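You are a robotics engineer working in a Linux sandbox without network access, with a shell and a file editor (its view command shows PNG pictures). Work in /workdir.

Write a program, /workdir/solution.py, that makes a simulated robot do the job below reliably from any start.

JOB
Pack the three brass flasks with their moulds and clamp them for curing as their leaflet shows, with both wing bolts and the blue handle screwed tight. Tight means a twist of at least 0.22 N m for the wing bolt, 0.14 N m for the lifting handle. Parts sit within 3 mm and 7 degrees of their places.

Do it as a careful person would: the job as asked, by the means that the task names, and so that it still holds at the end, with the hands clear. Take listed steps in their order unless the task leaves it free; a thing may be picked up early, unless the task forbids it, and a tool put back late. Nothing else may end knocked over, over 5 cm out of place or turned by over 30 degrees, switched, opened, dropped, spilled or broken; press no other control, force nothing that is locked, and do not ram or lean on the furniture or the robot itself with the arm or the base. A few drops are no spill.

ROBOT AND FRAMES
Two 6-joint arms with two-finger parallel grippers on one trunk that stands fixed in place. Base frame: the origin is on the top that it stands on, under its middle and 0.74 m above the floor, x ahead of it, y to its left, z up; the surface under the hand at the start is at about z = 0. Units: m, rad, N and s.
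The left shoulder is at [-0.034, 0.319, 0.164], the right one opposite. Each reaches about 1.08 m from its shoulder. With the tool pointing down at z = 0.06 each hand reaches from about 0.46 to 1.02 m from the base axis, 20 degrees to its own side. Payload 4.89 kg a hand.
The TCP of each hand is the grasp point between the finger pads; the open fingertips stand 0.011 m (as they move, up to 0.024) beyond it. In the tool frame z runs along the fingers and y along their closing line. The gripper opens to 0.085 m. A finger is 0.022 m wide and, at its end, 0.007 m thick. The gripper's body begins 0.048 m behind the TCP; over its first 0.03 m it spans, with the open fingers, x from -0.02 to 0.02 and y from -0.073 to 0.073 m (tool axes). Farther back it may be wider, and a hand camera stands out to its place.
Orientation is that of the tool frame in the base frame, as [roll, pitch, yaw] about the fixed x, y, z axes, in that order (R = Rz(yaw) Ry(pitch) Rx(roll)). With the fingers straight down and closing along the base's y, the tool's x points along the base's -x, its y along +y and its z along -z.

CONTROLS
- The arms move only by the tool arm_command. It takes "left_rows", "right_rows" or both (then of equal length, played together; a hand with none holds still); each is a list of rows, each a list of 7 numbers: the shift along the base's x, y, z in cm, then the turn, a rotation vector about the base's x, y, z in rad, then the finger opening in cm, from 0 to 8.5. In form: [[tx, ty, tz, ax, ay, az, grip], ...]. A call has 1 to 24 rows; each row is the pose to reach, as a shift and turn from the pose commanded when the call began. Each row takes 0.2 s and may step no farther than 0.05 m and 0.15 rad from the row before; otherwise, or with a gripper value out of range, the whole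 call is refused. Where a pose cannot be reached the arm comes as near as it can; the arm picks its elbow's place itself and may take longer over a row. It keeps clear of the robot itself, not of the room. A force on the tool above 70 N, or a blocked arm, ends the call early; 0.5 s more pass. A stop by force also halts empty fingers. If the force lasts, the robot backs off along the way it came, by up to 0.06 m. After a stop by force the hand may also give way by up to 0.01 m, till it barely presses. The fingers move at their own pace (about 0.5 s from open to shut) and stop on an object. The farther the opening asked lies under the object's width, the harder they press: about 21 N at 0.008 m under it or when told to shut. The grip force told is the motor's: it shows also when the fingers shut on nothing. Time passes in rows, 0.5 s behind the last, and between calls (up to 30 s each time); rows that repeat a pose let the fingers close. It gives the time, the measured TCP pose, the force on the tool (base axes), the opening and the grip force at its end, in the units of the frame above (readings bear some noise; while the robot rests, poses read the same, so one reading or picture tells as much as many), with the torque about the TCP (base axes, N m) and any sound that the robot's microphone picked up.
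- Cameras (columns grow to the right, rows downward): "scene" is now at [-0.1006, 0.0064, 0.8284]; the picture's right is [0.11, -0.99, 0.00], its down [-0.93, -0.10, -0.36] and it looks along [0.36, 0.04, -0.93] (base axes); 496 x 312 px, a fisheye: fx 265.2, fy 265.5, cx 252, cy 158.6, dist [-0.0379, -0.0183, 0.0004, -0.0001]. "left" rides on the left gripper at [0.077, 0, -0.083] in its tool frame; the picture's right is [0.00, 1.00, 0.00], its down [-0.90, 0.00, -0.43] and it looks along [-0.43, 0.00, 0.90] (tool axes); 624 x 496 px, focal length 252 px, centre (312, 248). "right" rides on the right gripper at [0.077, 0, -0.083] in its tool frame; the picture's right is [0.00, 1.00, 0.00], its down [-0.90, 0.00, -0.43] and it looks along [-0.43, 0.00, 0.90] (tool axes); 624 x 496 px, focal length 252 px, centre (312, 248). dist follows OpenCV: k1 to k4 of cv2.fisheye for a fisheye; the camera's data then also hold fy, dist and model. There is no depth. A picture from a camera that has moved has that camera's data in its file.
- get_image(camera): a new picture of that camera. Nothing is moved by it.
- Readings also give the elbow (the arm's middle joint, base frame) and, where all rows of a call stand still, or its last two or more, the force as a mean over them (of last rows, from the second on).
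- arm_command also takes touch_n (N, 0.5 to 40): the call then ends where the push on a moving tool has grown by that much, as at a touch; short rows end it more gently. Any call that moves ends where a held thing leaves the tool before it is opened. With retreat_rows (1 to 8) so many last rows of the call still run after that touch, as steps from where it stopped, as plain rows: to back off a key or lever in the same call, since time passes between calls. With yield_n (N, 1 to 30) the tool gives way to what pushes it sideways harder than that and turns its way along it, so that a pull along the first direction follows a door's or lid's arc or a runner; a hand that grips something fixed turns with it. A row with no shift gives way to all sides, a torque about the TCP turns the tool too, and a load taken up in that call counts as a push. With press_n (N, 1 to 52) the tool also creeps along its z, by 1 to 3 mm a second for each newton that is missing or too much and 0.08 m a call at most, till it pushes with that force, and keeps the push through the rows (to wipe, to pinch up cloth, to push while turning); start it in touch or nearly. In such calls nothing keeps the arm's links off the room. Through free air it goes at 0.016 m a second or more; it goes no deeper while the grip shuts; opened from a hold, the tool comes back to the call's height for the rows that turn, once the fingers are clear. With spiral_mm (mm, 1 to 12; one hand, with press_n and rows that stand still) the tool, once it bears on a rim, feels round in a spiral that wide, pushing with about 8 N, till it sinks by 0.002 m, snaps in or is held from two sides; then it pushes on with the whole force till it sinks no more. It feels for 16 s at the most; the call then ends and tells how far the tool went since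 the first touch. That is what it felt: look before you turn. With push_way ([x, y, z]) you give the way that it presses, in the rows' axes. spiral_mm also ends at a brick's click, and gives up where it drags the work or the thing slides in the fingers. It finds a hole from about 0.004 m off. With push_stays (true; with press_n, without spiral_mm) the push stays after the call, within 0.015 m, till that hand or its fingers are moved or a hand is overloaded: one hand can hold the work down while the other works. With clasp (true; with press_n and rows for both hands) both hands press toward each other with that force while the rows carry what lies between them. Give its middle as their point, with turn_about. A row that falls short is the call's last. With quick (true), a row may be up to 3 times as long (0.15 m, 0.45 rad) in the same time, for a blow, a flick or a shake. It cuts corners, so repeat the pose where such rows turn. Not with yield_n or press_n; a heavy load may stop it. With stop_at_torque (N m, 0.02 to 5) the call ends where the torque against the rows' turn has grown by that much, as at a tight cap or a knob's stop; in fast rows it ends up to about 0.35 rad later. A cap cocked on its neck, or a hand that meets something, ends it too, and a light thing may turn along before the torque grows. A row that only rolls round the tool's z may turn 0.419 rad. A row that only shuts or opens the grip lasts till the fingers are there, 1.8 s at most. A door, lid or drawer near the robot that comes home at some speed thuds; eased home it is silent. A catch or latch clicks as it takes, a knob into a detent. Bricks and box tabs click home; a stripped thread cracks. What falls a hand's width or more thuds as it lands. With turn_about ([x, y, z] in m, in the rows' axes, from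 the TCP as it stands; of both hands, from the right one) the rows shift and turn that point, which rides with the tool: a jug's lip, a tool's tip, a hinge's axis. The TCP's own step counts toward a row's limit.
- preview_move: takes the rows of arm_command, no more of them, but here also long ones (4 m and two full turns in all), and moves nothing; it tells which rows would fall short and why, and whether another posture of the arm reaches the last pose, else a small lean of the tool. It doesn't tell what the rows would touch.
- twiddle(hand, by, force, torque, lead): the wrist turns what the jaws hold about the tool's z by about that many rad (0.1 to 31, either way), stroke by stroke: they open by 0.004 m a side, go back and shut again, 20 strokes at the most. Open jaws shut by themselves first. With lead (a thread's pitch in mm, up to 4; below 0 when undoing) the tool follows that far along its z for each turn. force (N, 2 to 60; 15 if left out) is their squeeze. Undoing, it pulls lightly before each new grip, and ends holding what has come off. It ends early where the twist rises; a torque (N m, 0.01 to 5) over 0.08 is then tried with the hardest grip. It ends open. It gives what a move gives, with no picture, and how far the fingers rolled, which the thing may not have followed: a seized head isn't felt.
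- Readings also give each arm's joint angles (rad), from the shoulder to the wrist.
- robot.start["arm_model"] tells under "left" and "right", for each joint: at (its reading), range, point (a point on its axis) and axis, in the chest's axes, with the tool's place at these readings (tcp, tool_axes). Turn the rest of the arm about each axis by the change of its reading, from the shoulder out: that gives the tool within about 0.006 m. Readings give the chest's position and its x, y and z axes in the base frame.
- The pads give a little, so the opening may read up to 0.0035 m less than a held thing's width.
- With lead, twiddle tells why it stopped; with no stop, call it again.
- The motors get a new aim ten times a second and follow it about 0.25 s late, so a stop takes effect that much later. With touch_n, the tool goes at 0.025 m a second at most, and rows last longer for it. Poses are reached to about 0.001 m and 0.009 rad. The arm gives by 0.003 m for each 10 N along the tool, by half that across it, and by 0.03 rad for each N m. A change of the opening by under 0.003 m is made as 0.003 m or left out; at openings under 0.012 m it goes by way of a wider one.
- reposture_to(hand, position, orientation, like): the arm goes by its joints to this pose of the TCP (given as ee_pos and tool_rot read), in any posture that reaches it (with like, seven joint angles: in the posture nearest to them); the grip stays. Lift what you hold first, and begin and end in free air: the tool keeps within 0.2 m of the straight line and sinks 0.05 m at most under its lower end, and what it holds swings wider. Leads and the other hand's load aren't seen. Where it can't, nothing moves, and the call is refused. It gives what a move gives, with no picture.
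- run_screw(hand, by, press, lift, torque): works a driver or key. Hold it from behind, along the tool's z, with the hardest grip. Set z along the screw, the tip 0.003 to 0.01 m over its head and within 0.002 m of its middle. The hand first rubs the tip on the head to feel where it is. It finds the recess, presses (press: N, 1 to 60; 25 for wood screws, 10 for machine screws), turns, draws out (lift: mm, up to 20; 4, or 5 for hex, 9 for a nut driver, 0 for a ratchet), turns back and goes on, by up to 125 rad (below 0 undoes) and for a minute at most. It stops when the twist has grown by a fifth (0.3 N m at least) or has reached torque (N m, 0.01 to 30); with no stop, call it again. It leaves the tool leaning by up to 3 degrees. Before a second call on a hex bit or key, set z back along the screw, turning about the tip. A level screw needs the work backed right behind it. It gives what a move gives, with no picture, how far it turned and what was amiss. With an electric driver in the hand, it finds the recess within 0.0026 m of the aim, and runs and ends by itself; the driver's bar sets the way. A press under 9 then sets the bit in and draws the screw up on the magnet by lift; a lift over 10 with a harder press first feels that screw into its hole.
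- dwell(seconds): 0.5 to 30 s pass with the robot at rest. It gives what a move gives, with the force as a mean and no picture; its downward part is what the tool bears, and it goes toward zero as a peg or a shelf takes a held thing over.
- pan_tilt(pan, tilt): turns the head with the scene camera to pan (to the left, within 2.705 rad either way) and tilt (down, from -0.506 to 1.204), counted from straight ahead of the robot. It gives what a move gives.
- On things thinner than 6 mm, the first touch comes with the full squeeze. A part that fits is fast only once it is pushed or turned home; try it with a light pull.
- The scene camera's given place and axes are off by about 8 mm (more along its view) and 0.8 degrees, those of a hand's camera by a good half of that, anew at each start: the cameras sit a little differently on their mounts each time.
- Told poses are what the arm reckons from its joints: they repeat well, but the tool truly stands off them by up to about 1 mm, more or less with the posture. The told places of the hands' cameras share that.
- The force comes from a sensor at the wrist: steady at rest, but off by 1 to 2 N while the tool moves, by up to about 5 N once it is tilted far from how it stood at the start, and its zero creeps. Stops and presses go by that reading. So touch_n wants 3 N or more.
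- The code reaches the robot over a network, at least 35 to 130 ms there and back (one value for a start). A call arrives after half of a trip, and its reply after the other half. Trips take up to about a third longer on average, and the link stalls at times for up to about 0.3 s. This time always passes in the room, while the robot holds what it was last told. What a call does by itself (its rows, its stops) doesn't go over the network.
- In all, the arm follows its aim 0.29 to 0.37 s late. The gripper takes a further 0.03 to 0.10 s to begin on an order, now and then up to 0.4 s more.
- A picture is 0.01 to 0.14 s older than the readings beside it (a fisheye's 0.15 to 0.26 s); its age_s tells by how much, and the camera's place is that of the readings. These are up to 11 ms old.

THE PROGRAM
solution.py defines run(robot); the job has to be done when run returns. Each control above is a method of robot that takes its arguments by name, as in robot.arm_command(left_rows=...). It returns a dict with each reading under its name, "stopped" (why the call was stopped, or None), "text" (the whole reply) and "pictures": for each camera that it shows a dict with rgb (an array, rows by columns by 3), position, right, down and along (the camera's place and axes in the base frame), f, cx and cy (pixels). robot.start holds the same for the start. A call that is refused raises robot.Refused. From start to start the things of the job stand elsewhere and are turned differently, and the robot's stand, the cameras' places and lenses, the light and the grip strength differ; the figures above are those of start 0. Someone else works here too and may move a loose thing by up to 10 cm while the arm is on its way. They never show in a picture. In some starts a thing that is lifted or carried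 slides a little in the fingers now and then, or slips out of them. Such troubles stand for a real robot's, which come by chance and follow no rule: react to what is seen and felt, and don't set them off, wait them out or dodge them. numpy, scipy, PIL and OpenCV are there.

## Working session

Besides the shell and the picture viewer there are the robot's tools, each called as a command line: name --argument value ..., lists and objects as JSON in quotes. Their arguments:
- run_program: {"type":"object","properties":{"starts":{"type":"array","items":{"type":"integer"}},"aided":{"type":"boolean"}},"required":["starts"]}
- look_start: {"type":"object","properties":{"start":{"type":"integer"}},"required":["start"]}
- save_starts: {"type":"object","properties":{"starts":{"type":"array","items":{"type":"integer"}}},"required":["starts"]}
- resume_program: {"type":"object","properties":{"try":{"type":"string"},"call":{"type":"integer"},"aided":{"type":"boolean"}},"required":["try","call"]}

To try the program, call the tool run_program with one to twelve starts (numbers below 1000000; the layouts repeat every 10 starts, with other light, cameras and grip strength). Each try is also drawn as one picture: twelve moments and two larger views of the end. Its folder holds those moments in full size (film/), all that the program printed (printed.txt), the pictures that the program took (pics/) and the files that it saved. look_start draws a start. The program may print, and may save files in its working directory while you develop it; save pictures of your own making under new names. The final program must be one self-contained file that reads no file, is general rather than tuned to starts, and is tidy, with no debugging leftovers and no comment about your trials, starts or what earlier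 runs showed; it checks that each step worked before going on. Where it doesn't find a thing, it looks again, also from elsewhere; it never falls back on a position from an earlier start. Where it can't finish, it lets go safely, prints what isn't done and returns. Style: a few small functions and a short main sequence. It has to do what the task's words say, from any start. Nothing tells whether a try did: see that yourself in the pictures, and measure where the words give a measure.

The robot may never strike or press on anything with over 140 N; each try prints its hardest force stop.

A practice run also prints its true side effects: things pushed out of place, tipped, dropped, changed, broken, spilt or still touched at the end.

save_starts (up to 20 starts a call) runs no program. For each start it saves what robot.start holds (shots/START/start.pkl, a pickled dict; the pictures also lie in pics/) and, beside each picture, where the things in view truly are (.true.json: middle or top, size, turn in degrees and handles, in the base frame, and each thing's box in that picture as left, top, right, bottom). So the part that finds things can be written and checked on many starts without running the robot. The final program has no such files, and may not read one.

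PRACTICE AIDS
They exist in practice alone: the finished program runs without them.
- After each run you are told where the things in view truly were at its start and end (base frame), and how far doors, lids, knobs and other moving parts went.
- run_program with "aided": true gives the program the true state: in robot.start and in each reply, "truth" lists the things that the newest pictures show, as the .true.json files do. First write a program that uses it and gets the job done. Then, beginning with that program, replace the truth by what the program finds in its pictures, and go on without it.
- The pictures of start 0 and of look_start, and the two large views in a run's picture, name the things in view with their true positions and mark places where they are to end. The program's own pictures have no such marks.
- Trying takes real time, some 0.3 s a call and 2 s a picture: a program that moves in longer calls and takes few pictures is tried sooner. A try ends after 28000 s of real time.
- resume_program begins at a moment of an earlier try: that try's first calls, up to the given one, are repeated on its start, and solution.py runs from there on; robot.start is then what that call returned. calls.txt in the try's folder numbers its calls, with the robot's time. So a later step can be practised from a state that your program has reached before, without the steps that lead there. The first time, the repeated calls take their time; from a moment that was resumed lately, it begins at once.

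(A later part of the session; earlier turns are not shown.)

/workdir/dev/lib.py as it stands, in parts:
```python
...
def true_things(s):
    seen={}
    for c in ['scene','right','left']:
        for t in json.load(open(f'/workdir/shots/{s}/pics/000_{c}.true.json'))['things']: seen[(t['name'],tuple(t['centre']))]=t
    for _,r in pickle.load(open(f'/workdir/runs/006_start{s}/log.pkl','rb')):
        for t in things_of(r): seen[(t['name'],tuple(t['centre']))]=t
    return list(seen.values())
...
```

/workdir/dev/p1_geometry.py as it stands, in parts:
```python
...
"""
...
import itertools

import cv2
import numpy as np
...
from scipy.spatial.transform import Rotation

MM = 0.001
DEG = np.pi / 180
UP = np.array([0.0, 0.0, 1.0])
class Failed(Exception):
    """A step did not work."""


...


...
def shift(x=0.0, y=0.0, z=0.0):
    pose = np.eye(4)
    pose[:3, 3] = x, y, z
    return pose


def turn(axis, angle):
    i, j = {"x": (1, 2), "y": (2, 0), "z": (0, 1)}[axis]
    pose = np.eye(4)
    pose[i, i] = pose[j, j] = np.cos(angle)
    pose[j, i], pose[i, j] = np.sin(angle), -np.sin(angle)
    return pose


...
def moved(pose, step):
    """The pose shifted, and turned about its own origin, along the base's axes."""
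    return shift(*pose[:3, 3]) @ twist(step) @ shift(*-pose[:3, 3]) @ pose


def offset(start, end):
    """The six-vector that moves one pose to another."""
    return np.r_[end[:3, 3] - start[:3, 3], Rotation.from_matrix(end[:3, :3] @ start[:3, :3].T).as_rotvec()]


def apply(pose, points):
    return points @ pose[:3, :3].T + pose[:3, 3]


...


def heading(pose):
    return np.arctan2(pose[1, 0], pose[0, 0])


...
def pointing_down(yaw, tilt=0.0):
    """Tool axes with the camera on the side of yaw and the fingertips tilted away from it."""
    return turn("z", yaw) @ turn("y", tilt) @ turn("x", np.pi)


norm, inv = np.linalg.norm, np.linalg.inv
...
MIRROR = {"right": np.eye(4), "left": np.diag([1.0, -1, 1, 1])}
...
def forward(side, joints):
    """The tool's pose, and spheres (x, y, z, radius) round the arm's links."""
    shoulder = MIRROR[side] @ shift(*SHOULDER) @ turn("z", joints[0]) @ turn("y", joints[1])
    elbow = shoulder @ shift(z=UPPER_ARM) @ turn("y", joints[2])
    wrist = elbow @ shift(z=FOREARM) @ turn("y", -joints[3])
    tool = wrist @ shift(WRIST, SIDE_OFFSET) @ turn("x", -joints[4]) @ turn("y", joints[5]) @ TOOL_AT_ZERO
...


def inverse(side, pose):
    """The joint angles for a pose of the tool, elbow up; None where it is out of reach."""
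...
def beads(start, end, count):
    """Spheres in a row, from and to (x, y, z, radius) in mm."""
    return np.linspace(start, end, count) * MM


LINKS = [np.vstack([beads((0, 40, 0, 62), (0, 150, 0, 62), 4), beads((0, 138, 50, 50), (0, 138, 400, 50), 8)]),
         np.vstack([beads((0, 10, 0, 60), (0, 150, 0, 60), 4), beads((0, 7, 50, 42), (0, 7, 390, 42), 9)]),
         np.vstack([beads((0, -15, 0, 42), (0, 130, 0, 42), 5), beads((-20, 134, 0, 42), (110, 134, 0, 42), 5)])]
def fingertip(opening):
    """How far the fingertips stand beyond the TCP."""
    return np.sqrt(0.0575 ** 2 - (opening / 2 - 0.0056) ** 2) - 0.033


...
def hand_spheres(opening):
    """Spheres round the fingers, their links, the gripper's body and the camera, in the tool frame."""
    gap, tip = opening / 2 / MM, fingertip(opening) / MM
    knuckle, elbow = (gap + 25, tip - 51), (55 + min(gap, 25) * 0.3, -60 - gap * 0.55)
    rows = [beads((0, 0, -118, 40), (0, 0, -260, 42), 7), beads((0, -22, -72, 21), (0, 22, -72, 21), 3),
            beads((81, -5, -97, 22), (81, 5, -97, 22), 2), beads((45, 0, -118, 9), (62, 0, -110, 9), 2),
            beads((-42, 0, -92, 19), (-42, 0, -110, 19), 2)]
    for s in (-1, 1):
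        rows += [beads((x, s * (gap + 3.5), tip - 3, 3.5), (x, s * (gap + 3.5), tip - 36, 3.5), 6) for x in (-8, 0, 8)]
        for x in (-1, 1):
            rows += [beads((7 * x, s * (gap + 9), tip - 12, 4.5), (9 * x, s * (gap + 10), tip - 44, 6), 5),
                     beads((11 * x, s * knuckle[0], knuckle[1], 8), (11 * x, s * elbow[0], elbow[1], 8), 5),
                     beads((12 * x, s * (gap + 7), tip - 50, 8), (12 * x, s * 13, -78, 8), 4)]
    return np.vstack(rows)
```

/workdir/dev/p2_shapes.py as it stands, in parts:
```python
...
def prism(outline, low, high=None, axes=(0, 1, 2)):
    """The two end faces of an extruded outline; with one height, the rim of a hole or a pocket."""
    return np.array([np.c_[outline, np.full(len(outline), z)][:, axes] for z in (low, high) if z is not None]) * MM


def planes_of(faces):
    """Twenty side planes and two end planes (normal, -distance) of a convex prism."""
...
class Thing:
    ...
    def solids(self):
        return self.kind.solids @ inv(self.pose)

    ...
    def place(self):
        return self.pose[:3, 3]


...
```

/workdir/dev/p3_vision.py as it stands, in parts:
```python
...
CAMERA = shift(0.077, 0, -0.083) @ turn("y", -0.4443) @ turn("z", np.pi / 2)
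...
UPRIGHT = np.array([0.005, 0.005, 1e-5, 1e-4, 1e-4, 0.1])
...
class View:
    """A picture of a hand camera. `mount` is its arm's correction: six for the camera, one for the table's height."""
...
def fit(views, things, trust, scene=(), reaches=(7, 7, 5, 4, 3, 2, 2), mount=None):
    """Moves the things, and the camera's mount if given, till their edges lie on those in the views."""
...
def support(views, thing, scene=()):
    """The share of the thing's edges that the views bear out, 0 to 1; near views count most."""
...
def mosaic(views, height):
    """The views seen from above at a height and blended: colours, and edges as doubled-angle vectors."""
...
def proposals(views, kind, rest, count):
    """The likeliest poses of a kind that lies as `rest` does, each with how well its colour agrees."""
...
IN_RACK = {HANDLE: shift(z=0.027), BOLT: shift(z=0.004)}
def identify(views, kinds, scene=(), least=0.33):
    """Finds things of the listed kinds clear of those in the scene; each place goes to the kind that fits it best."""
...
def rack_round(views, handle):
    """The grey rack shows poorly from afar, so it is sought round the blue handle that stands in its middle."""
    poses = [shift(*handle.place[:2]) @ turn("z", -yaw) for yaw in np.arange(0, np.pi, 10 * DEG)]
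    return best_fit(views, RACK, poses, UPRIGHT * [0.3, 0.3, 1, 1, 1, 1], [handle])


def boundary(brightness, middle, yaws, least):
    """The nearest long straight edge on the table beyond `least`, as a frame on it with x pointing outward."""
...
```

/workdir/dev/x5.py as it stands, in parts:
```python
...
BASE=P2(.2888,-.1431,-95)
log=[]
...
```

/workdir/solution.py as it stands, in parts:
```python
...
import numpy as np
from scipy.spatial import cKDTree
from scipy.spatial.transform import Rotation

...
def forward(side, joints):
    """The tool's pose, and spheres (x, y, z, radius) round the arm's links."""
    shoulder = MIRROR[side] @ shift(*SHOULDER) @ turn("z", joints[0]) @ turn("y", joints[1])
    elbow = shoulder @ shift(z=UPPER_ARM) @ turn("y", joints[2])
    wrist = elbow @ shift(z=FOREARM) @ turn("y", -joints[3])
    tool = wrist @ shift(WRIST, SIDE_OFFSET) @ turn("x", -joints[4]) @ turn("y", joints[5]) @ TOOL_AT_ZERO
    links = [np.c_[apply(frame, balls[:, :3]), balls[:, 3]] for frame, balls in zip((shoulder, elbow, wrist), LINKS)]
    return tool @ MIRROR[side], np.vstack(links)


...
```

```bash
cd /workdir/dev; python3 - <<'E'
s=open('p1_geometry.py').read()
s=s.replace("import itertools\n","import contextlib\nimport functools\nimport itertools\n").replace("from scipy.spatial import cKDTree\n","from scipy.spatial.distance import cdist\n")
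s=s.replace('''    """A step did not work."""
''','''    """A step did not work."""


class NoWay(Failed):
    """The arm cannot get there safely."""
''')
s=s.replace('''def heading(pose):''','''def carried(pose, spheres):
    return np.c_[apply(pose, spheres[:, :3]), spheres[:, 3]]


def heading(pose):''')
s=s.replace('''    links = [np.c_[apply(frame, balls[:, :3]), balls[:, 3]] for frame, balls in zip((shoulder, elbow, wrist), LINKS)]
    return tool @ MIRROR[side], np.vstack(links)''','''    return tool @ MIRROR[side], np.vstack([carried(*link) for link in zip((shoulder, elbow, wrist), LINKS)])''')
s=s.replace("def hand_spheres(opening):","@functools.lru_cache\ndef hand_spheres(opening):")
open('p1_geometry.py','w').write(s)
s=open('p3_vision.py').read()
s=s.replace("            thing.score = score\n","")
open('p3_vision.py','w').write(s)
E
cat > p4_motion.py <<'E'


# ---------------------------------------------------------------- moving

WIDE, PLAY, SQUEEZE = 0.085, 0.009, 0.008
RISE, PITCH = 0.055, 0.00125


class Arm:
    """An arm with its hand and camera. `aim` is the pose last commanded, `load` the thing held, in the tool frame."""

    def __init__(self, robot, side):
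        self.robot, self.side, self.reading = robot, side, robot.start
        self.mount, self.sightings = np.zeros(7), []
        self.aim, self.opening, self.load = self.pose, WIDE, None

    def read(self, name):
        return np.array(self.reading[f"{self.side}_{name}"])

    @property
    def pose(self):
        pose = shift(*self.read("ee_pos") + self.mount[6] * UP)
        pose[:3, :3] = Rotation.from_euler("xyz", self.read("tool_rot")).as_matrix()
        return pose

    @property
    def joints(self):
        return np.delete(self.read("joint angles"), 2)

    @property
    def hand(self):
        """Spheres round the hand and what it holds."""
        if self.load is None:
            return hand_spheres(self.opening)
        points = apply(self.load.pose, self.load.kind.points[::6])
        return np.vstack([hand_spheres(self.load.kind.width), np.c_[points, np.full(len(points), 0.003)]])

    def holds(self, kind):
        return abs(self.read("grip_width") - kind.width) < 0.003

    def play(self, steps, **stop):
        """Plays six-vectors counted from the aim, and tells whether the stop asked for ended them."""
        rows = [[*(step * [100, 100, 100, 1, 1, 1]).tolist(), 100 * self.opening] for step in steps]
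        self.reading = self.robot.arm_command(**{f"{self.side}_rows": rows}, **stop)
        way, stopped = steps[-1], self.reading["stopped"]
        self.aim = moved(self.aim, way)
        if stopped and way.any():
            self.aim = moved(self.aim, way * (offset(self.aim, self.pose) @ way) / (way @ way))
        miss = offset(self.aim, self.pose)
        astray = norm(miss[:3]) > 0.005 or norm(miss[3:]) > 0.05 or stopped and not stop
        self.aim = self.pose if astray else moved(self.aim, 0.2 * miss)
        if self.load and not self.holds(self.load.kind):
            name, self.load = self.load.kind.name, None
            raise Failed(f"the {name} left the fingers")
        if astray:
            raise Failed(stopped or f"the {self.side} arm fell short")
        return bool(stopped)

    def grip(self, opening):
        self.opening = opening
        self.play([np.zeros(6)])

    def line(self, pose, **stop):
        way = offset(self.aim, pose)
        count = int(max(norm(way[:3]) / 0.04, norm(way[3:]) / 0.13)) + 1
        return self.play([way * (k + 1) / count for k in range(count)], **stop)

    def roll(self, angle, pace=0.41, **stop):
        """Turns clockwise about the vertical, sinking as a thread does; turns back level."""
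        way = np.array([0, 0, -PITCH * max(angle, 0) / (2 * np.pi), 0, 0, -angle])
        count = int(abs(angle) / pace) + 1
        return self.play([way * (k + 1) / count for k in range(count)], **stop)

    def sweep(self, start, end):
        """Moves along a straight line in joint space."""
        ends = np.linspace(start, end, 25)
        steps = np.array([offset(*pair) for pair in itertools.pairwise(forward(self.side, q)[0] for q in ends)])
        count = int(24 * max(norm(steps[:, :3], axis=1).max() / 0.04, norm(steps[:, 3:], axis=1).max() / 0.125)) + 1
        poses = [forward(self.side, q)[0] for q in [*np.linspace(start, end, count + 1)[1:], end]]
        for first in range(0, len(poses), 24):
            self.play([offset(self.aim, pose) for pose in poses[first:first + 24]])

    def look(self):
        """A new view; its `tool` is the tool's pose as the camera's steadier readings give it."""
        picture = self.robot.get_image(camera=self.side)["pictures"][self.side]
        view = View(picture, self.mount, float(self.read("grip_width")))
        camera = shift(z=self.mount[6]) @ view.told
        self.sightings.append(offset(CAMERA, inv(self.pose) @ camera))
        view.tool = camera @ inv(moved(CAMERA, np.mean(self.sightings, axis=0)))
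        return view


# ---------------------------------------------------------------- keeping clear

READY = np.array([0.0, 0.0, 0.5, 0.5, np.pi / 2, 0.0])
REST = {"left": READY, "right": np.array([1.35, 0.0, 0.4, 0.4, np.pi / 2, 1.35])}
MAST = np.vstack([beads((0, 0, 0, 52), (0, 0, 160, 52), 5), beads((-15, 0, 200, 45), (-15, 0, 800, 45), 14),
                  beads((-100, 0, 830, 110), (-100, 0, 860, 110), 2)])
PEDESTAL = beads((60, -420, 0, 76), (60, -420, 170, 66), 5)
LEVERS = np.array([0.8, 0.8, 0.6, 0.35, 0.3, 0.1])


def ridge(frame, profile, left=-2000, right=2000):
    """A solid with a profile of (x, z) in mm, drawn out along the frame's y."""
    return planes_of(prism(np.array(profile, float), left, right, axes=(0, 2, 1))) @ inv(frame)


def floor(height):
    return ridge(shift(z=height), [(-2000, 0), (2000, 0), (2000, -500), (-2000, -500)])


class Bench:
    """The things on the table, those of them that are packed, and the solids of the room."""

    def __init__(self, robot):
        self.left, self.right = self.arms = [Arm(robot, side) for side in ("left", "right")]
        self.things, self.packed, self.room = [], [], [floor(0.2)]

    def other(self, arm):
        return self.right if arm is self.left else self.left

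    def loose(self, kind):
        return [thing for thing in self.things if thing.kind is kind and thing not in self.packed]


class Space:
    """All that one arm has to keep clear of, with the other arm where it is or at the given joints."""

    def __init__(self, bench, arm, other_joints=None, extra=()):
        other = bench.other(arm)
        tool, links = forward(other.side, other.joints if other_joints is None else other_joints)
        self.side, self.pedestal = arm.side, carried(MIRROR[arm.side], PEDESTAL)
        self.spheres = np.vstack([MAST, carried(MIRROR[other.side], PEDESTAL), links, carried(tool, other.hand)])
        self.solids = np.vstack([[*bench.room, *extra], *(thing.solids for thing in bench.things)])

    def pinch(self, joints, hand, margin=0.0):
        """By how much the arm lacks ample room, in mm; infinite where it comes too close to something."""
        if joints is None:
            return np.inf
        tool, links = forward(self.side, joints)
        hand = carried(tool, hand)
        own = np.vstack([hand, links])
        heights = np.maximum(self.solids[..., :3] @ own[:, :3].T + self.solids[..., 3:], 0)
        gaps = np.minimum(np.hypot(heights[:, :20].max(1), heights[:, 20:].max(1)).min(0), apart(own, self.spheres))
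        gaps[:len(hand)] = np.minimum(gaps[:len(hand)], apart(hand, np.vstack([self.pedestal, links[:20]])))
        gaps, radii = gaps - margin, own[:, 3]
        return np.inf if (gaps < 1.1 * radii).any() else max((1.7 * radii - gaps).max(), 0) / MM

    def pinch_at(self, poses, hand, margin=0.0):
        """The worst pinch over tool poses that follow each other without the wrist having to unwind."""
        joints = [inverse(self.side, pose) for pose in poses]
        if any(q is None for q in joints) or np.abs(np.diff(joints, axis=0)).max(initial=0) > 1.5:
            return np.inf
        return max(self.pinch(q, hand, margin) for q in joints)

    def is_free(self, start, end, hand, margin=0.0):
        count = int(span(start, end) / 0.02) + 2
        return all(self.pinch(q, hand, margin) < np.inf for q in np.linspace(start, end, count)[1:])


def apart(spheres, others):
    """How far the middle of each sphere lies from the nearest of the others."""
    return (cdist(spheres[:, :3], others[:, :3]) - others[:, 3]).min(1)


def span(*joints):
    return (np.abs(np.diff(joints, axis=0)) @ LEVERS).sum()


def exits(space, joints, hand):
    """The joints themselves and those that can be reached from them by rising or drawing back."""
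    tool, upright = forward(space.side, joints)[0], np.r_[joints[0], READY[1:5], joints[5]]
    ways = [inverse(space.side, shift(z=height) @ tool) for height in (0.04, 0.08, 0.13, 0.2)]
    ways += [joints + share * (upright - joints) for share in (0.15, 0.3, 0.6, 1.0)]
    return [joints] + [q for q in ways if q is not None and space.is_free(joints, q, hand)]


def swing(bench, arm, goal):
    """Takes the arm to the goal's joints by the shortest of some ways over the things."""
    start, hand = arm.joints, arm.hand
    near, far = Space(bench, arm), Space(bench, arm, extra=[floor(0.028)])
    if near.pinch(goal, hand) < np.inf:
        ends = [[q for q in exits(near, end, hand) if far.pinch(q, hand, 0.014) < np.inf] for end in (start, goal)]
        for middle in sorted(itertools.product(*ends), key=lambda pair: span(start, *pair, goal)):
            if far.is_free(*middle, hand, 0.014):
                for leg in itertools.pairwise([start, *middle, goal]):
                    if span(*leg):
                        arm.sweep(*leg)
                return
    raise NoWay(f"the {arm.side} arm finds no free way")


def travel(bench, arm, pose):
    swing(bench, arm, inverse(arm.side, pose))


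def rest(bench, arm):
    if span(arm.joints, REST[arm.side]) > 0.03:
        swing(bench, arm, REST[arm.side])
E
cat > p5_job.py <<'E'


# ---------------------------------------------------------------- surveying

KIT = [BASE, PLATE, HANDLE, *MOULDS, *[LOWER, UPPER, LID] * 3, SPRING, SPRING]
OVERVIEW = [shift(0.3, y, z) @ pointing_down(yaw * DEG, tilt * DEG) for y, z, yaw, tilt in (
    (0.12, 0.3, 90, 0), (-0.08, 0.3, 90, 0), (-0.27, 0.3, 90, 0), (-0.41, 0.28, 90, 20), (-0.26, 0.28, 170, 0), (0, 0.28, 180, 0))]
ANGLES = [(180, 0), (180, 25), (90, 25), (90, -20), (20, 15), (270, 20), (270, -20), (135, 0), (225, 0)]


def vantages(place, distance=0.25):
    """Tool poses from which the camera sees a place from many sides."""
    sight = apply(CAMERA, np.array([0, -0.14, 1]) * distance)
    return [shift(*place) @ pointing_down(yaw * DEG, tilt * DEG) @ shift(*-sight) for yaw, tilt in ANGLES]


def views_from(bench, arm, poses, count=6):
    """Views from the first of the poses that the arm can get to."""
    views, arm.opening = [], WIDE
    for pose in poses:
        with contextlib.suppress(NoWay):
            if len(views) < count:
                travel(bench, arm, pose)
                views.append(arm.look())
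    return views


def room_round(views, base, parts):
    """The table, the wall on the right, the leaflet's board ahead, and the unknown things left of the parts."""
    brightness = mosaic(views, 0.0)[0][..., 0].copy()
    x, y = np.vstack([apply(part.pose, part.kind.points) for part in parts])[:, :2].T - base.place[:2, None]
    wall = boundary(brightness, base.place[:2] + [0.09, 0], [-np.pi / 2], -y.min())
    board = boundary(brightness, base.place[:2] + [0, 0.08], np.arange(-6, 6.1, 0.75) * DEG, x.max() - 0.015)
    others = shift(y=base.place[1] + y.max() + 0.012) @ turn("z", np.pi / 2)
    return [floor(0.0), ridge(wall, [(0, 0), (500, 0), (500, 2000), (0, 2000)]),
            ridge(board, [(0, 0), (500, 0), (500, 270), (143, 270)]),
            ridge(others, [(0, 0), (900, 0), (900, 140), (40, 140)], right=-200)]


def calibrate(bench, arm, views=()):
    """Finds how the camera sits on the hand, from views of the flat parts from several sides."""
    rest(bench, bench.other(arm))
    views = [*views, *views_from(bench, arm, vantages(bench.packed[0].place), 5)]
    flat = [thing for thing in bench.things if thing.kind in (BASE, PLATE, LOWER, UPPER, LID)]
    fit(views, flat, UPRIGHT * 0.001, bench.things, (12, 9, 7, 6, 5, 4), arm.mount)
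    fit(views, flat, UPRIGHT, bench.things, (7, 6, 5, 4, 3, 2, 2, 2), arm.mount)
    if np.median([support(views, thing, bench.things) for thing in flat]) < 0.45:
        raise Failed(f"the {arm.side} camera could not be calibrated")


def survey(bench):
    """Finds the kit and the room round it, and calibrates both hand cameras."""
    arm = bench.left
    travel(bench, arm, OVERVIEW[0])
    swing(bench, bench.right, READY)
    rest(bench, bench.right)
    views = views_from(bench, arm, OVERVIEW)
    anchors = [thing for kind in (BASE, PLATE, UPPER, *MOULDS[1:])
               for thing, _ in proposals(views, kind, np.eye(4), KIT.count(kind))]
    fit(views, anchors, UPRIGHT, anchors, (9, 9, 7, 6, 5, 4, 3, 3), arm.mount)
    bench.things = identify(views, KIT)
    bench.packed = bench.loose(BASE)
    bench.room = room_round(views, bench.packed[0], bench.things)
    rack, _ = rack_round(views, bench.loose(HANDLE)[0])
    bolts = [Thing(BOLT, rack.pose @ shift(x * MM) @ IN_RACK[BOLT]) for x in RACK_HOLES]
    bench.things += [rack, *bolts]
    calibrate(bench, arm, views)
    calibrate(bench, bench.right)


# ---------------------------------------------------------------- choosing a grip

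TILTS = np.array([0, 12, -12, 24, -24, 36, -36, 48, -48]) * DEG
SPINS = np.arange(12) * 30 * DEG


def grip_on(kind, yaw=0.0, tilt=0.0):
    """The tool's pose in a part's frame, with the fingers' lowest corner at the part's `tip`."""
    reach, half = fingertip(kind.width), 0.011
    back = shift((reach - half) * np.sin(tilt), 0, kind.tip + reach * np.cos(tilt) + half * abs(np.sin(tilt)))
    return turn("z", yaw) @ back @ pointing_down(0, tilt)


def pinch_above(space, kind, pose, height=RISE):
    """The pinch of an open hand that comes straight down to a pose."""
    return space.pinch_at([shift(z=z) @ pose for z in (0, 0.02, RISE, height)], hand_spheres(kind.width + PLAY))


def best_grip(bench, thing, goal, extra=()):
    """The arm, the grip and the turn of the goal that leave the most room to take a thing to its goal."""
    kind, best, least = thing.kind, None, np.inf
    height = bench_top(bench, kind) - goal[2, 3]
    for arm, handicap in ((bench.left, 0.0), (bench.right, 10.0)):
        space = Space(bench, arm, REST[bench.other(arm).side], extra)
        for tilt, yaw in itertools.product(TILTS, SPINS if kind.is_round else (0, np.pi)):
            grip, cost = grip_on(kind, yaw, tilt), handicap + abs(tilt) / DEG / 12
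            if cost < least:
                cost += pinch_above(space, kind, thing.pose @ grip)
            for spin in SPINS if kind in (SPRING, HANDLE, BOLT) else [0.0]:
                end = goal @ turn("z", spin) @ grip
                effort = 0.3 * norm(offset(thing.pose @ grip, end)[3:]) + 0.3 * norm(offset(arm.aim, end)[3:])
                if cost + effort < least and (total := cost + effort + pinch_above(space, kind, end, height)) < least:
                    best, least = (arm, grip, spin), total
    return best


def bench_top(bench, kind):
    """The height at which a part's foot passes over the stack; thin parts need to clear only the springs."""
    stack = [part for part in bench.packed if part.kind not in (HANDLE, BOLT)]
    return max(apply(part.pose, part.kind.points)[:, 2].max() for part in stack) + 0.022
E
cat > t9.py <<'E'
import os; os.environ['PARTS']='p1_geometry p2_shapes p3_vision p4_motion p5_job'
from lib import *
class Fake:
    def __init__(s,start):
        s.start=dict(pickle.load(open(f'../shots/{start}/start.pkl','rb'))); s.start.pop('pictures',None); s.r=dict(s.start); s.t=0; s.cmd={}
        for side in('left','right'):
            P=shift(*s.r[side+'_ee_pos']); P[:3,:3]=Rotation.from_euler('xyz',s.r[side+'_tool_rot']).as_matrix(); s.cmd[side]=P
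    def arm_command(s,**kw):
        for side in('left','right'):
            if side+'_rows' in kw:
                rows=np.array(kw[side+'_rows']); assert len(rows)<=24; P=[s.cmd[side]]+[moved(s.cmd[side],r[:6]/[100,100,100,1,1,1]) for r in rows]
                for a,b in zip(P,P[1:]): d=offset(a,b); assert norm(d[:3])<.05 and (norm(d[3:])<.15 or norm(d[3:5])<1e-3),d
                P=s.cmd[side]=P[-1]; q=inverse(side,P); assert q is not None
                s.r.update({side+'_ee_pos':P[:3,3],side+'_tool_rot':Rotation.from_matrix(P[:3,:3]).as_euler('xyz'),side+'_joint angles':np.insert(q,2,0),side+'_grip_width':rows[-1,6]/100+(.008 if s.hold else 0),'stopped':None}); s.t+=.2*len(rows)+.6
        return dict(s.r)
    hold=False
    def get_image(s,camera): return {'pictures':{camera:s.pics.pop(0) if s.pics else s.blank}}
if __name__=='__main__':
  W={}
  for s in map(int,sys.argv[1:]):
    L=pickle.load(open(f'../runs/006_start{s}/log.pkl','rb')); R=Fake(s); R.pics=[r['pictures']['left'] for t,r in L if t in('survey','calib')]; R.blank=R.pics[-1]; b=Bench(R); t0=time.time()
    cal=calibrate
    def calibrate(bench,arm,views=()):
        if arm.side=='left': cal(bench,arm,views); print(' left t %.0f'%R.t,end='')
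        else: rest(bench,bench.left); print(' right views',len(views_from(bench,arm,vantages(bench.packed[0].place),9)),end='')
    survey(b); calibrate=cal
    T=true_things(s); KEY={'base':'base','lower half':'lower','upper half':'upper','lid':'lid','pressure plate':'plate'}
    err=[min(norm(np.array(t['centre'][:2])-th.place[:2]) for t in T if KEY[th.kind.name] in t['name'])*1000 for th in b.things if th.kind.name in KEY]
    print('\n',s,len(b.things),'mount',(b.left.mount*1000).round(1),'err %.1f/%.1f'%(np.mean(err),max(err)),'wall,board,others',[round(float(np.abs(r[:20,3]).min()),3) for r in b.room[1:]],b.room[2][3].round(3),'t %.0f cpu %.0f'%(R.t,time.time()-t0))
    pickle.dump(([(t.kind.name,t.pose) for t in b.things],b.room),open(f'../tmp/world{s}.pkl','wb'))
E
export OMP_NUM_THREADS=1 OPENBLAS_NUM_THREADS=1; (timeout 560 python3 t9.py 0 1 2 3 4 > ../tmp/o1.txt 2>&1 & timeout 560 python3 t9.py 5 6 7 8 9 > ../tmp/o2.txt 2>&1; wait); cat ../tmp/o1.txt ../tmp/o2.txt
```

```text
Traceback (most recent call last):
  File "/workdir/dev/t9.py", line 26, in <module>
    survey(b); calibrate=cal
    ~~~~~~^^^
  File "p5_job", line 54, in survey
  File "p4_motion", line 194, in travel
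  File "p4_motion", line 190, in swing
lib.NoWay: the left arm finds no free way
Traceback (most recent call last):
  File "/workdir/dev/t9.py", line 26, in <module>
    survey(b); calibrate=cal
    ~~~~~~^^^
  File "p5_job", line 54, in survey
  File "p4_motion", line 194, in travel
  File "p4_motion", line 190, in swing
lib.NoWay: the left arm finds no free way
```

```bash
cd /workdir/dev; cat > t10.py <<'E'
from t9 import *
b=Bench(Fake(0)); sp=Space(b,b.left); q=b.left.joints; print(q,inverse('left',b.left.aim)); h=b.left.hand
def why(sp,q,h):
    tool,links=forward(sp.side,q); hand=carried(tool,h); own=np.vstack([hand,links])
    H=np.maximum(sp.solids[...,:3]@own[:,:3].T+sp.solids[...,3:],0); g=np.hypot(H[:,:20].max(1),H[:,20:].max(1))/own[:,3]
    i,j=np.unravel_index(g.argmin(),g.shape); a=apart(own,sp.spheres)/own[:,3]; c=apart(hand,np.vstack([sp.pedestal,links[:20]]))/hand[:,3]
    print('solid',i,'sphere',j,'of',len(hand),own[j],'%.2f'%g.min(),'| spheres %.2f'%a.min(),a.argmin(),'| self %.2f'%c.min())
why(sp,q,h); why(sp,inverse('left',OVERVIEW[0]),h)
E
python3 t10.py
```

```text
[0.745 0.175 1.491 1.667 1.573 0.745] [0.7451 0.1741 1.4903 1.6663 1.5717 0.7457]
solid 0 sphere 108 of 108 [0.0329 0.3906 0.164  0.062 ] 0.00 | spheres 3.61 123 | self 7.05
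solid 0 sphere 108 of 108 [0.0394 0.3857 0.164  0.062 ] 0.00 | spheres 3.87 111 | self 7.07
```

```bash
cd /workdir/dev; python3 - <<'E'
s=open('p4_motion.py').read()
s=s.replace("        self.things, self.packed, self.room = [], [], [floor(0.2)]\n","        self.things, self.packed = [], []\n        self.room = [floor(0.06), ridge(np.eye(4), [(300, 0), (900, 0), (900, 200), (300, 200)])]\n")
open('p4_motion.py','w').write(s)
E
export OMP_NUM_THREADS=1 OPENBLAS_NUM_THREADS=1; (timeout 560 python3 t9.py 0 1 2 3 4 > ../tmp/o1.txt 2>&1 & timeout 560 python3 t9.py 5 6 7 8 9 > ../tmp/o2.txt 2>&1; wait); cat ../tmp/o1.txt ../tmp/o2.txt
```

```text
Traceback (most recent call last):
  File "/workdir/dev/t9.py", line 26, in <module>
    survey(b); calibrate=cal
    ~~~~~~^^^
  File "p5_job", line 56, in survey
  File "p4_motion", line 200, in rest
  File "p4_motion", line 191, in swing
lib.NoWay: the right arm finds no free way
Traceback (most recent call last):
  File "/workdir/dev/t9.py", line 26, in <module>
    survey(b); calibrate=cal
    ~~~~~~^^^
  File "p5_job", line 56, in survey
  File "p4_motion", line 200, in rest
  File "p4_motion", line 191, in swing
lib.NoWay: the right arm finds no free way
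```

```bash
cd /workdir/dev; cat > t10.py <<'E'
from t9 import *
def why(sp,q,h):
    if q is None: print('unreachable'); return
    tool,links=forward(sp.side,q); hand=carried(tool,h); own=np.vstack([hand,links])
    H=np.maximum(sp.solids[...,:3]@own[:,:3].T+sp.solids[...,3:],0); g=np.hypot(H[:,:20].max(1),H[:,20:].max(1))/own[:,3]
    i,j=np.unravel_index(g.argmin(),g.shape); a=apart(own,sp.spheres)/own[:,3]; c=apart(hand,np.vstack([sp.pedestal,links[:20]]))/hand[:,3]
    k=a.argmin(); print('solid',i,'sphere',j,'of',len(hand),own[j],'%.2f'%g.min(),'| spheres %.2f'%a.min(),own[k],sp.spheres[(cdist(own[k:k+1,:3],sp.spheres[:,:3])-sp.spheres[:,3]).argmin()],'| self %.2f'%c.min())
if __name__=='__main__':
    b=Bench(Fake(0)); travel(b,b.left,OVERVIEW[0]); sp=Space(b,b.right); h=b.right.hand
    for f in np.linspace(0,1,5): why(sp,READY*(1-f)+f*REST['right'],h)
E
python3 t10.py
```

```text
solid 0 sphere 108 of 108 [ 0.06  -0.38   0.164  0.062] 1.68 | spheres 3.62 [ 0.06  -0.27   0.164  0.062] [0.    0.    0.16  0.052] | self 5.14
solid 0 sphere 108 of 108 [ 0.0468 -0.3823  0.164   0.062 ] 1.68 | spheres 3.66 [ 0.0103 -0.2785  0.164   0.062 ] [0.    0.    0.16  0.052] | self 5.06
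solid 0 sphere 108 of 108 [ 0.035  -0.3888  0.164   0.062 ] 1.68 | spheres 4.08 [-0.0337 -0.3029  0.164   0.062 ] [0.    0.    0.16  0.052] | self 4.99
solid 0 sphere 108 of 108 [ 0.0261 -0.3988  0.164   0.062 ] 1.68 | spheres 2.41 [ 0.0039 -0.1221  0.8011  0.022 ] [-0.1   0.    0.83  0.11] | self 4.91
solid 0 sphere 108 of 108 [ 0.021  -0.4112  0.164   0.062 ] 1.68 | spheres 0.81 [-0.0264 -0.0816  0.7914  0.008 ] [-0.1   0.    0.83  0.11] | self 4.82
```

```bash
cd /workdir; ls runs/006_start0 runs/006_start0/film; python3 -c "
import cv2,glob
f=sorted(glob.glob('runs/006_start0/film/*')); im=cv2.imread(f[5]); print(im.shape); cv2.imwrite('tmp/a.png',im)"
```

```text
runs/006_start0:
calls.txt
film
film.png
log.pkl
pics
printed.txt
solution.py

runs/006_start0/film:
00_0s.png
01_9s.png
02_15s.png
03_20s.png
04_28s.png
05_33s.png
06_39s.png
07_44s.png
08_49s.png
09_54s.png
10_60s.png
11_62s.png
(400, 640, 3)
```

View /workdir/tmp/a.png

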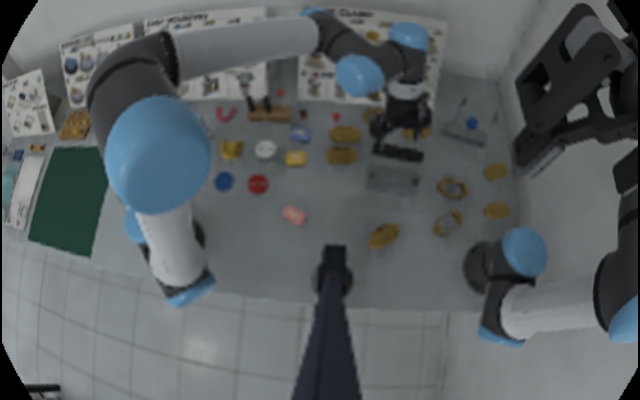

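```bash
cd /workdir/dev; sed -i 's/np.array(\[1.35, 0.0, 0.4, 0.4, np.pi \/ 2, 1.35\])/np.array([1.2, 0.0, 0.4, 0.4, np.pi \/ 2, 1.2])/; s/beads((-100, 0, 830, 110), (-100, 0, 860, 110), 2)/beads((-100, 0, 830, 85), (-100, 0, 860, 85), 2)/' p4_motion.py
export OMP_NUM_THREADS=1 OPENBLAS_NUM_THREADS=1; (timeout 560 python3 t9.py 0 1 2 3 4 > ../tmp/o1.txt 2>&1 & timeout 560 python3 t9.py 5 6 7 8 9 > ../tmp/o2.txt 2>&1; wait); cat ../tmp/o1.txt ../tmp/o2.txt
```

```text
 0 20 mount [-1.9  0.3  5.8  4.1  2.4 -1.2  1.4] err 1.2/2.2 wall,board,others [0.0, 0.0, 0.0] [-0.884  0.012  0.468  0.481] t 68 cpu 36

 1 20 mount [ 0.1 -2.1 -2.6 -4.1 -1.5  1.   2.3] err 0.8/1.7 wall,board,others [0.0, 0.0, 0.0] [-0.884 -0.012  0.468  0.469] t 70 cpu 35

 2 20 mount [-2.3  2.1 -5.  -0.3 -1.   0.5  0.8] err 0.9/1.6 wall,board,others [0.0, 0.0, 0.0] [-0.883 -0.035  0.468  0.467] t 69 cpu 35

 3 20 mount [ -2.5   2.2   5.2  -3.8  10.6 -10.5   1.6] err 1.4/2.1 wall,board,others [0.0, 0.0, 0.0] [-0.883  0.035  0.468  0.478] t 65 cpu 37

 4 20 mount [ 3.  -3.8 11.  -1.3 -7.4  1.6  1.7] err 1.5/2.0 wall,board,others [0.0, 0.0, 0.0] [-0.883  0.035  0.468  0.478] t 68 cpu 30

 5 20 mount [ 1.6  1.5  5.3 -9.  -0.8 -3.6  1.5] err 1.1/1.8 wall,board,others [0.0, 0.0, 0.0] [-0.884  0.     0.468  0.464] t 63 cpu 31

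 6 20 mount [-0.6  2.2 -5.4 -0.5 -5.1  3.4  1.9] err 1.2/2.9 wall,board,others [0.0, 0.0, 0.0] [-0.884  0.012  0.468  0.476] t 73 cpu 33

 7 20 mount [-1.2 -3.  -2.2 -3.2  4.6 10.   1.1] err 1.2/2.4 wall,board,others [0.0, 0.0, 0.0] [-0.883  0.035  0.468  0.482] t 65 cpu 31

 8 20 mount [ 1.6  4.4 -3.6  0.7  2.9 -1.5  0.4] err 1.1/1.9 wall,board,others [0.0, 0.0, 0.0] [-0.884  0.012  0.468  0.474] t 63 cpu 41

 9 20 mount [ 3.7 -3.3 -1.3 -0.7  4.8 -1.1  1.8] err 1.0/1.9 wall,board,others [0.0, 0.0, 0.0] [-0.884  0.     0.468  0.483] t 70 cpu 30
```

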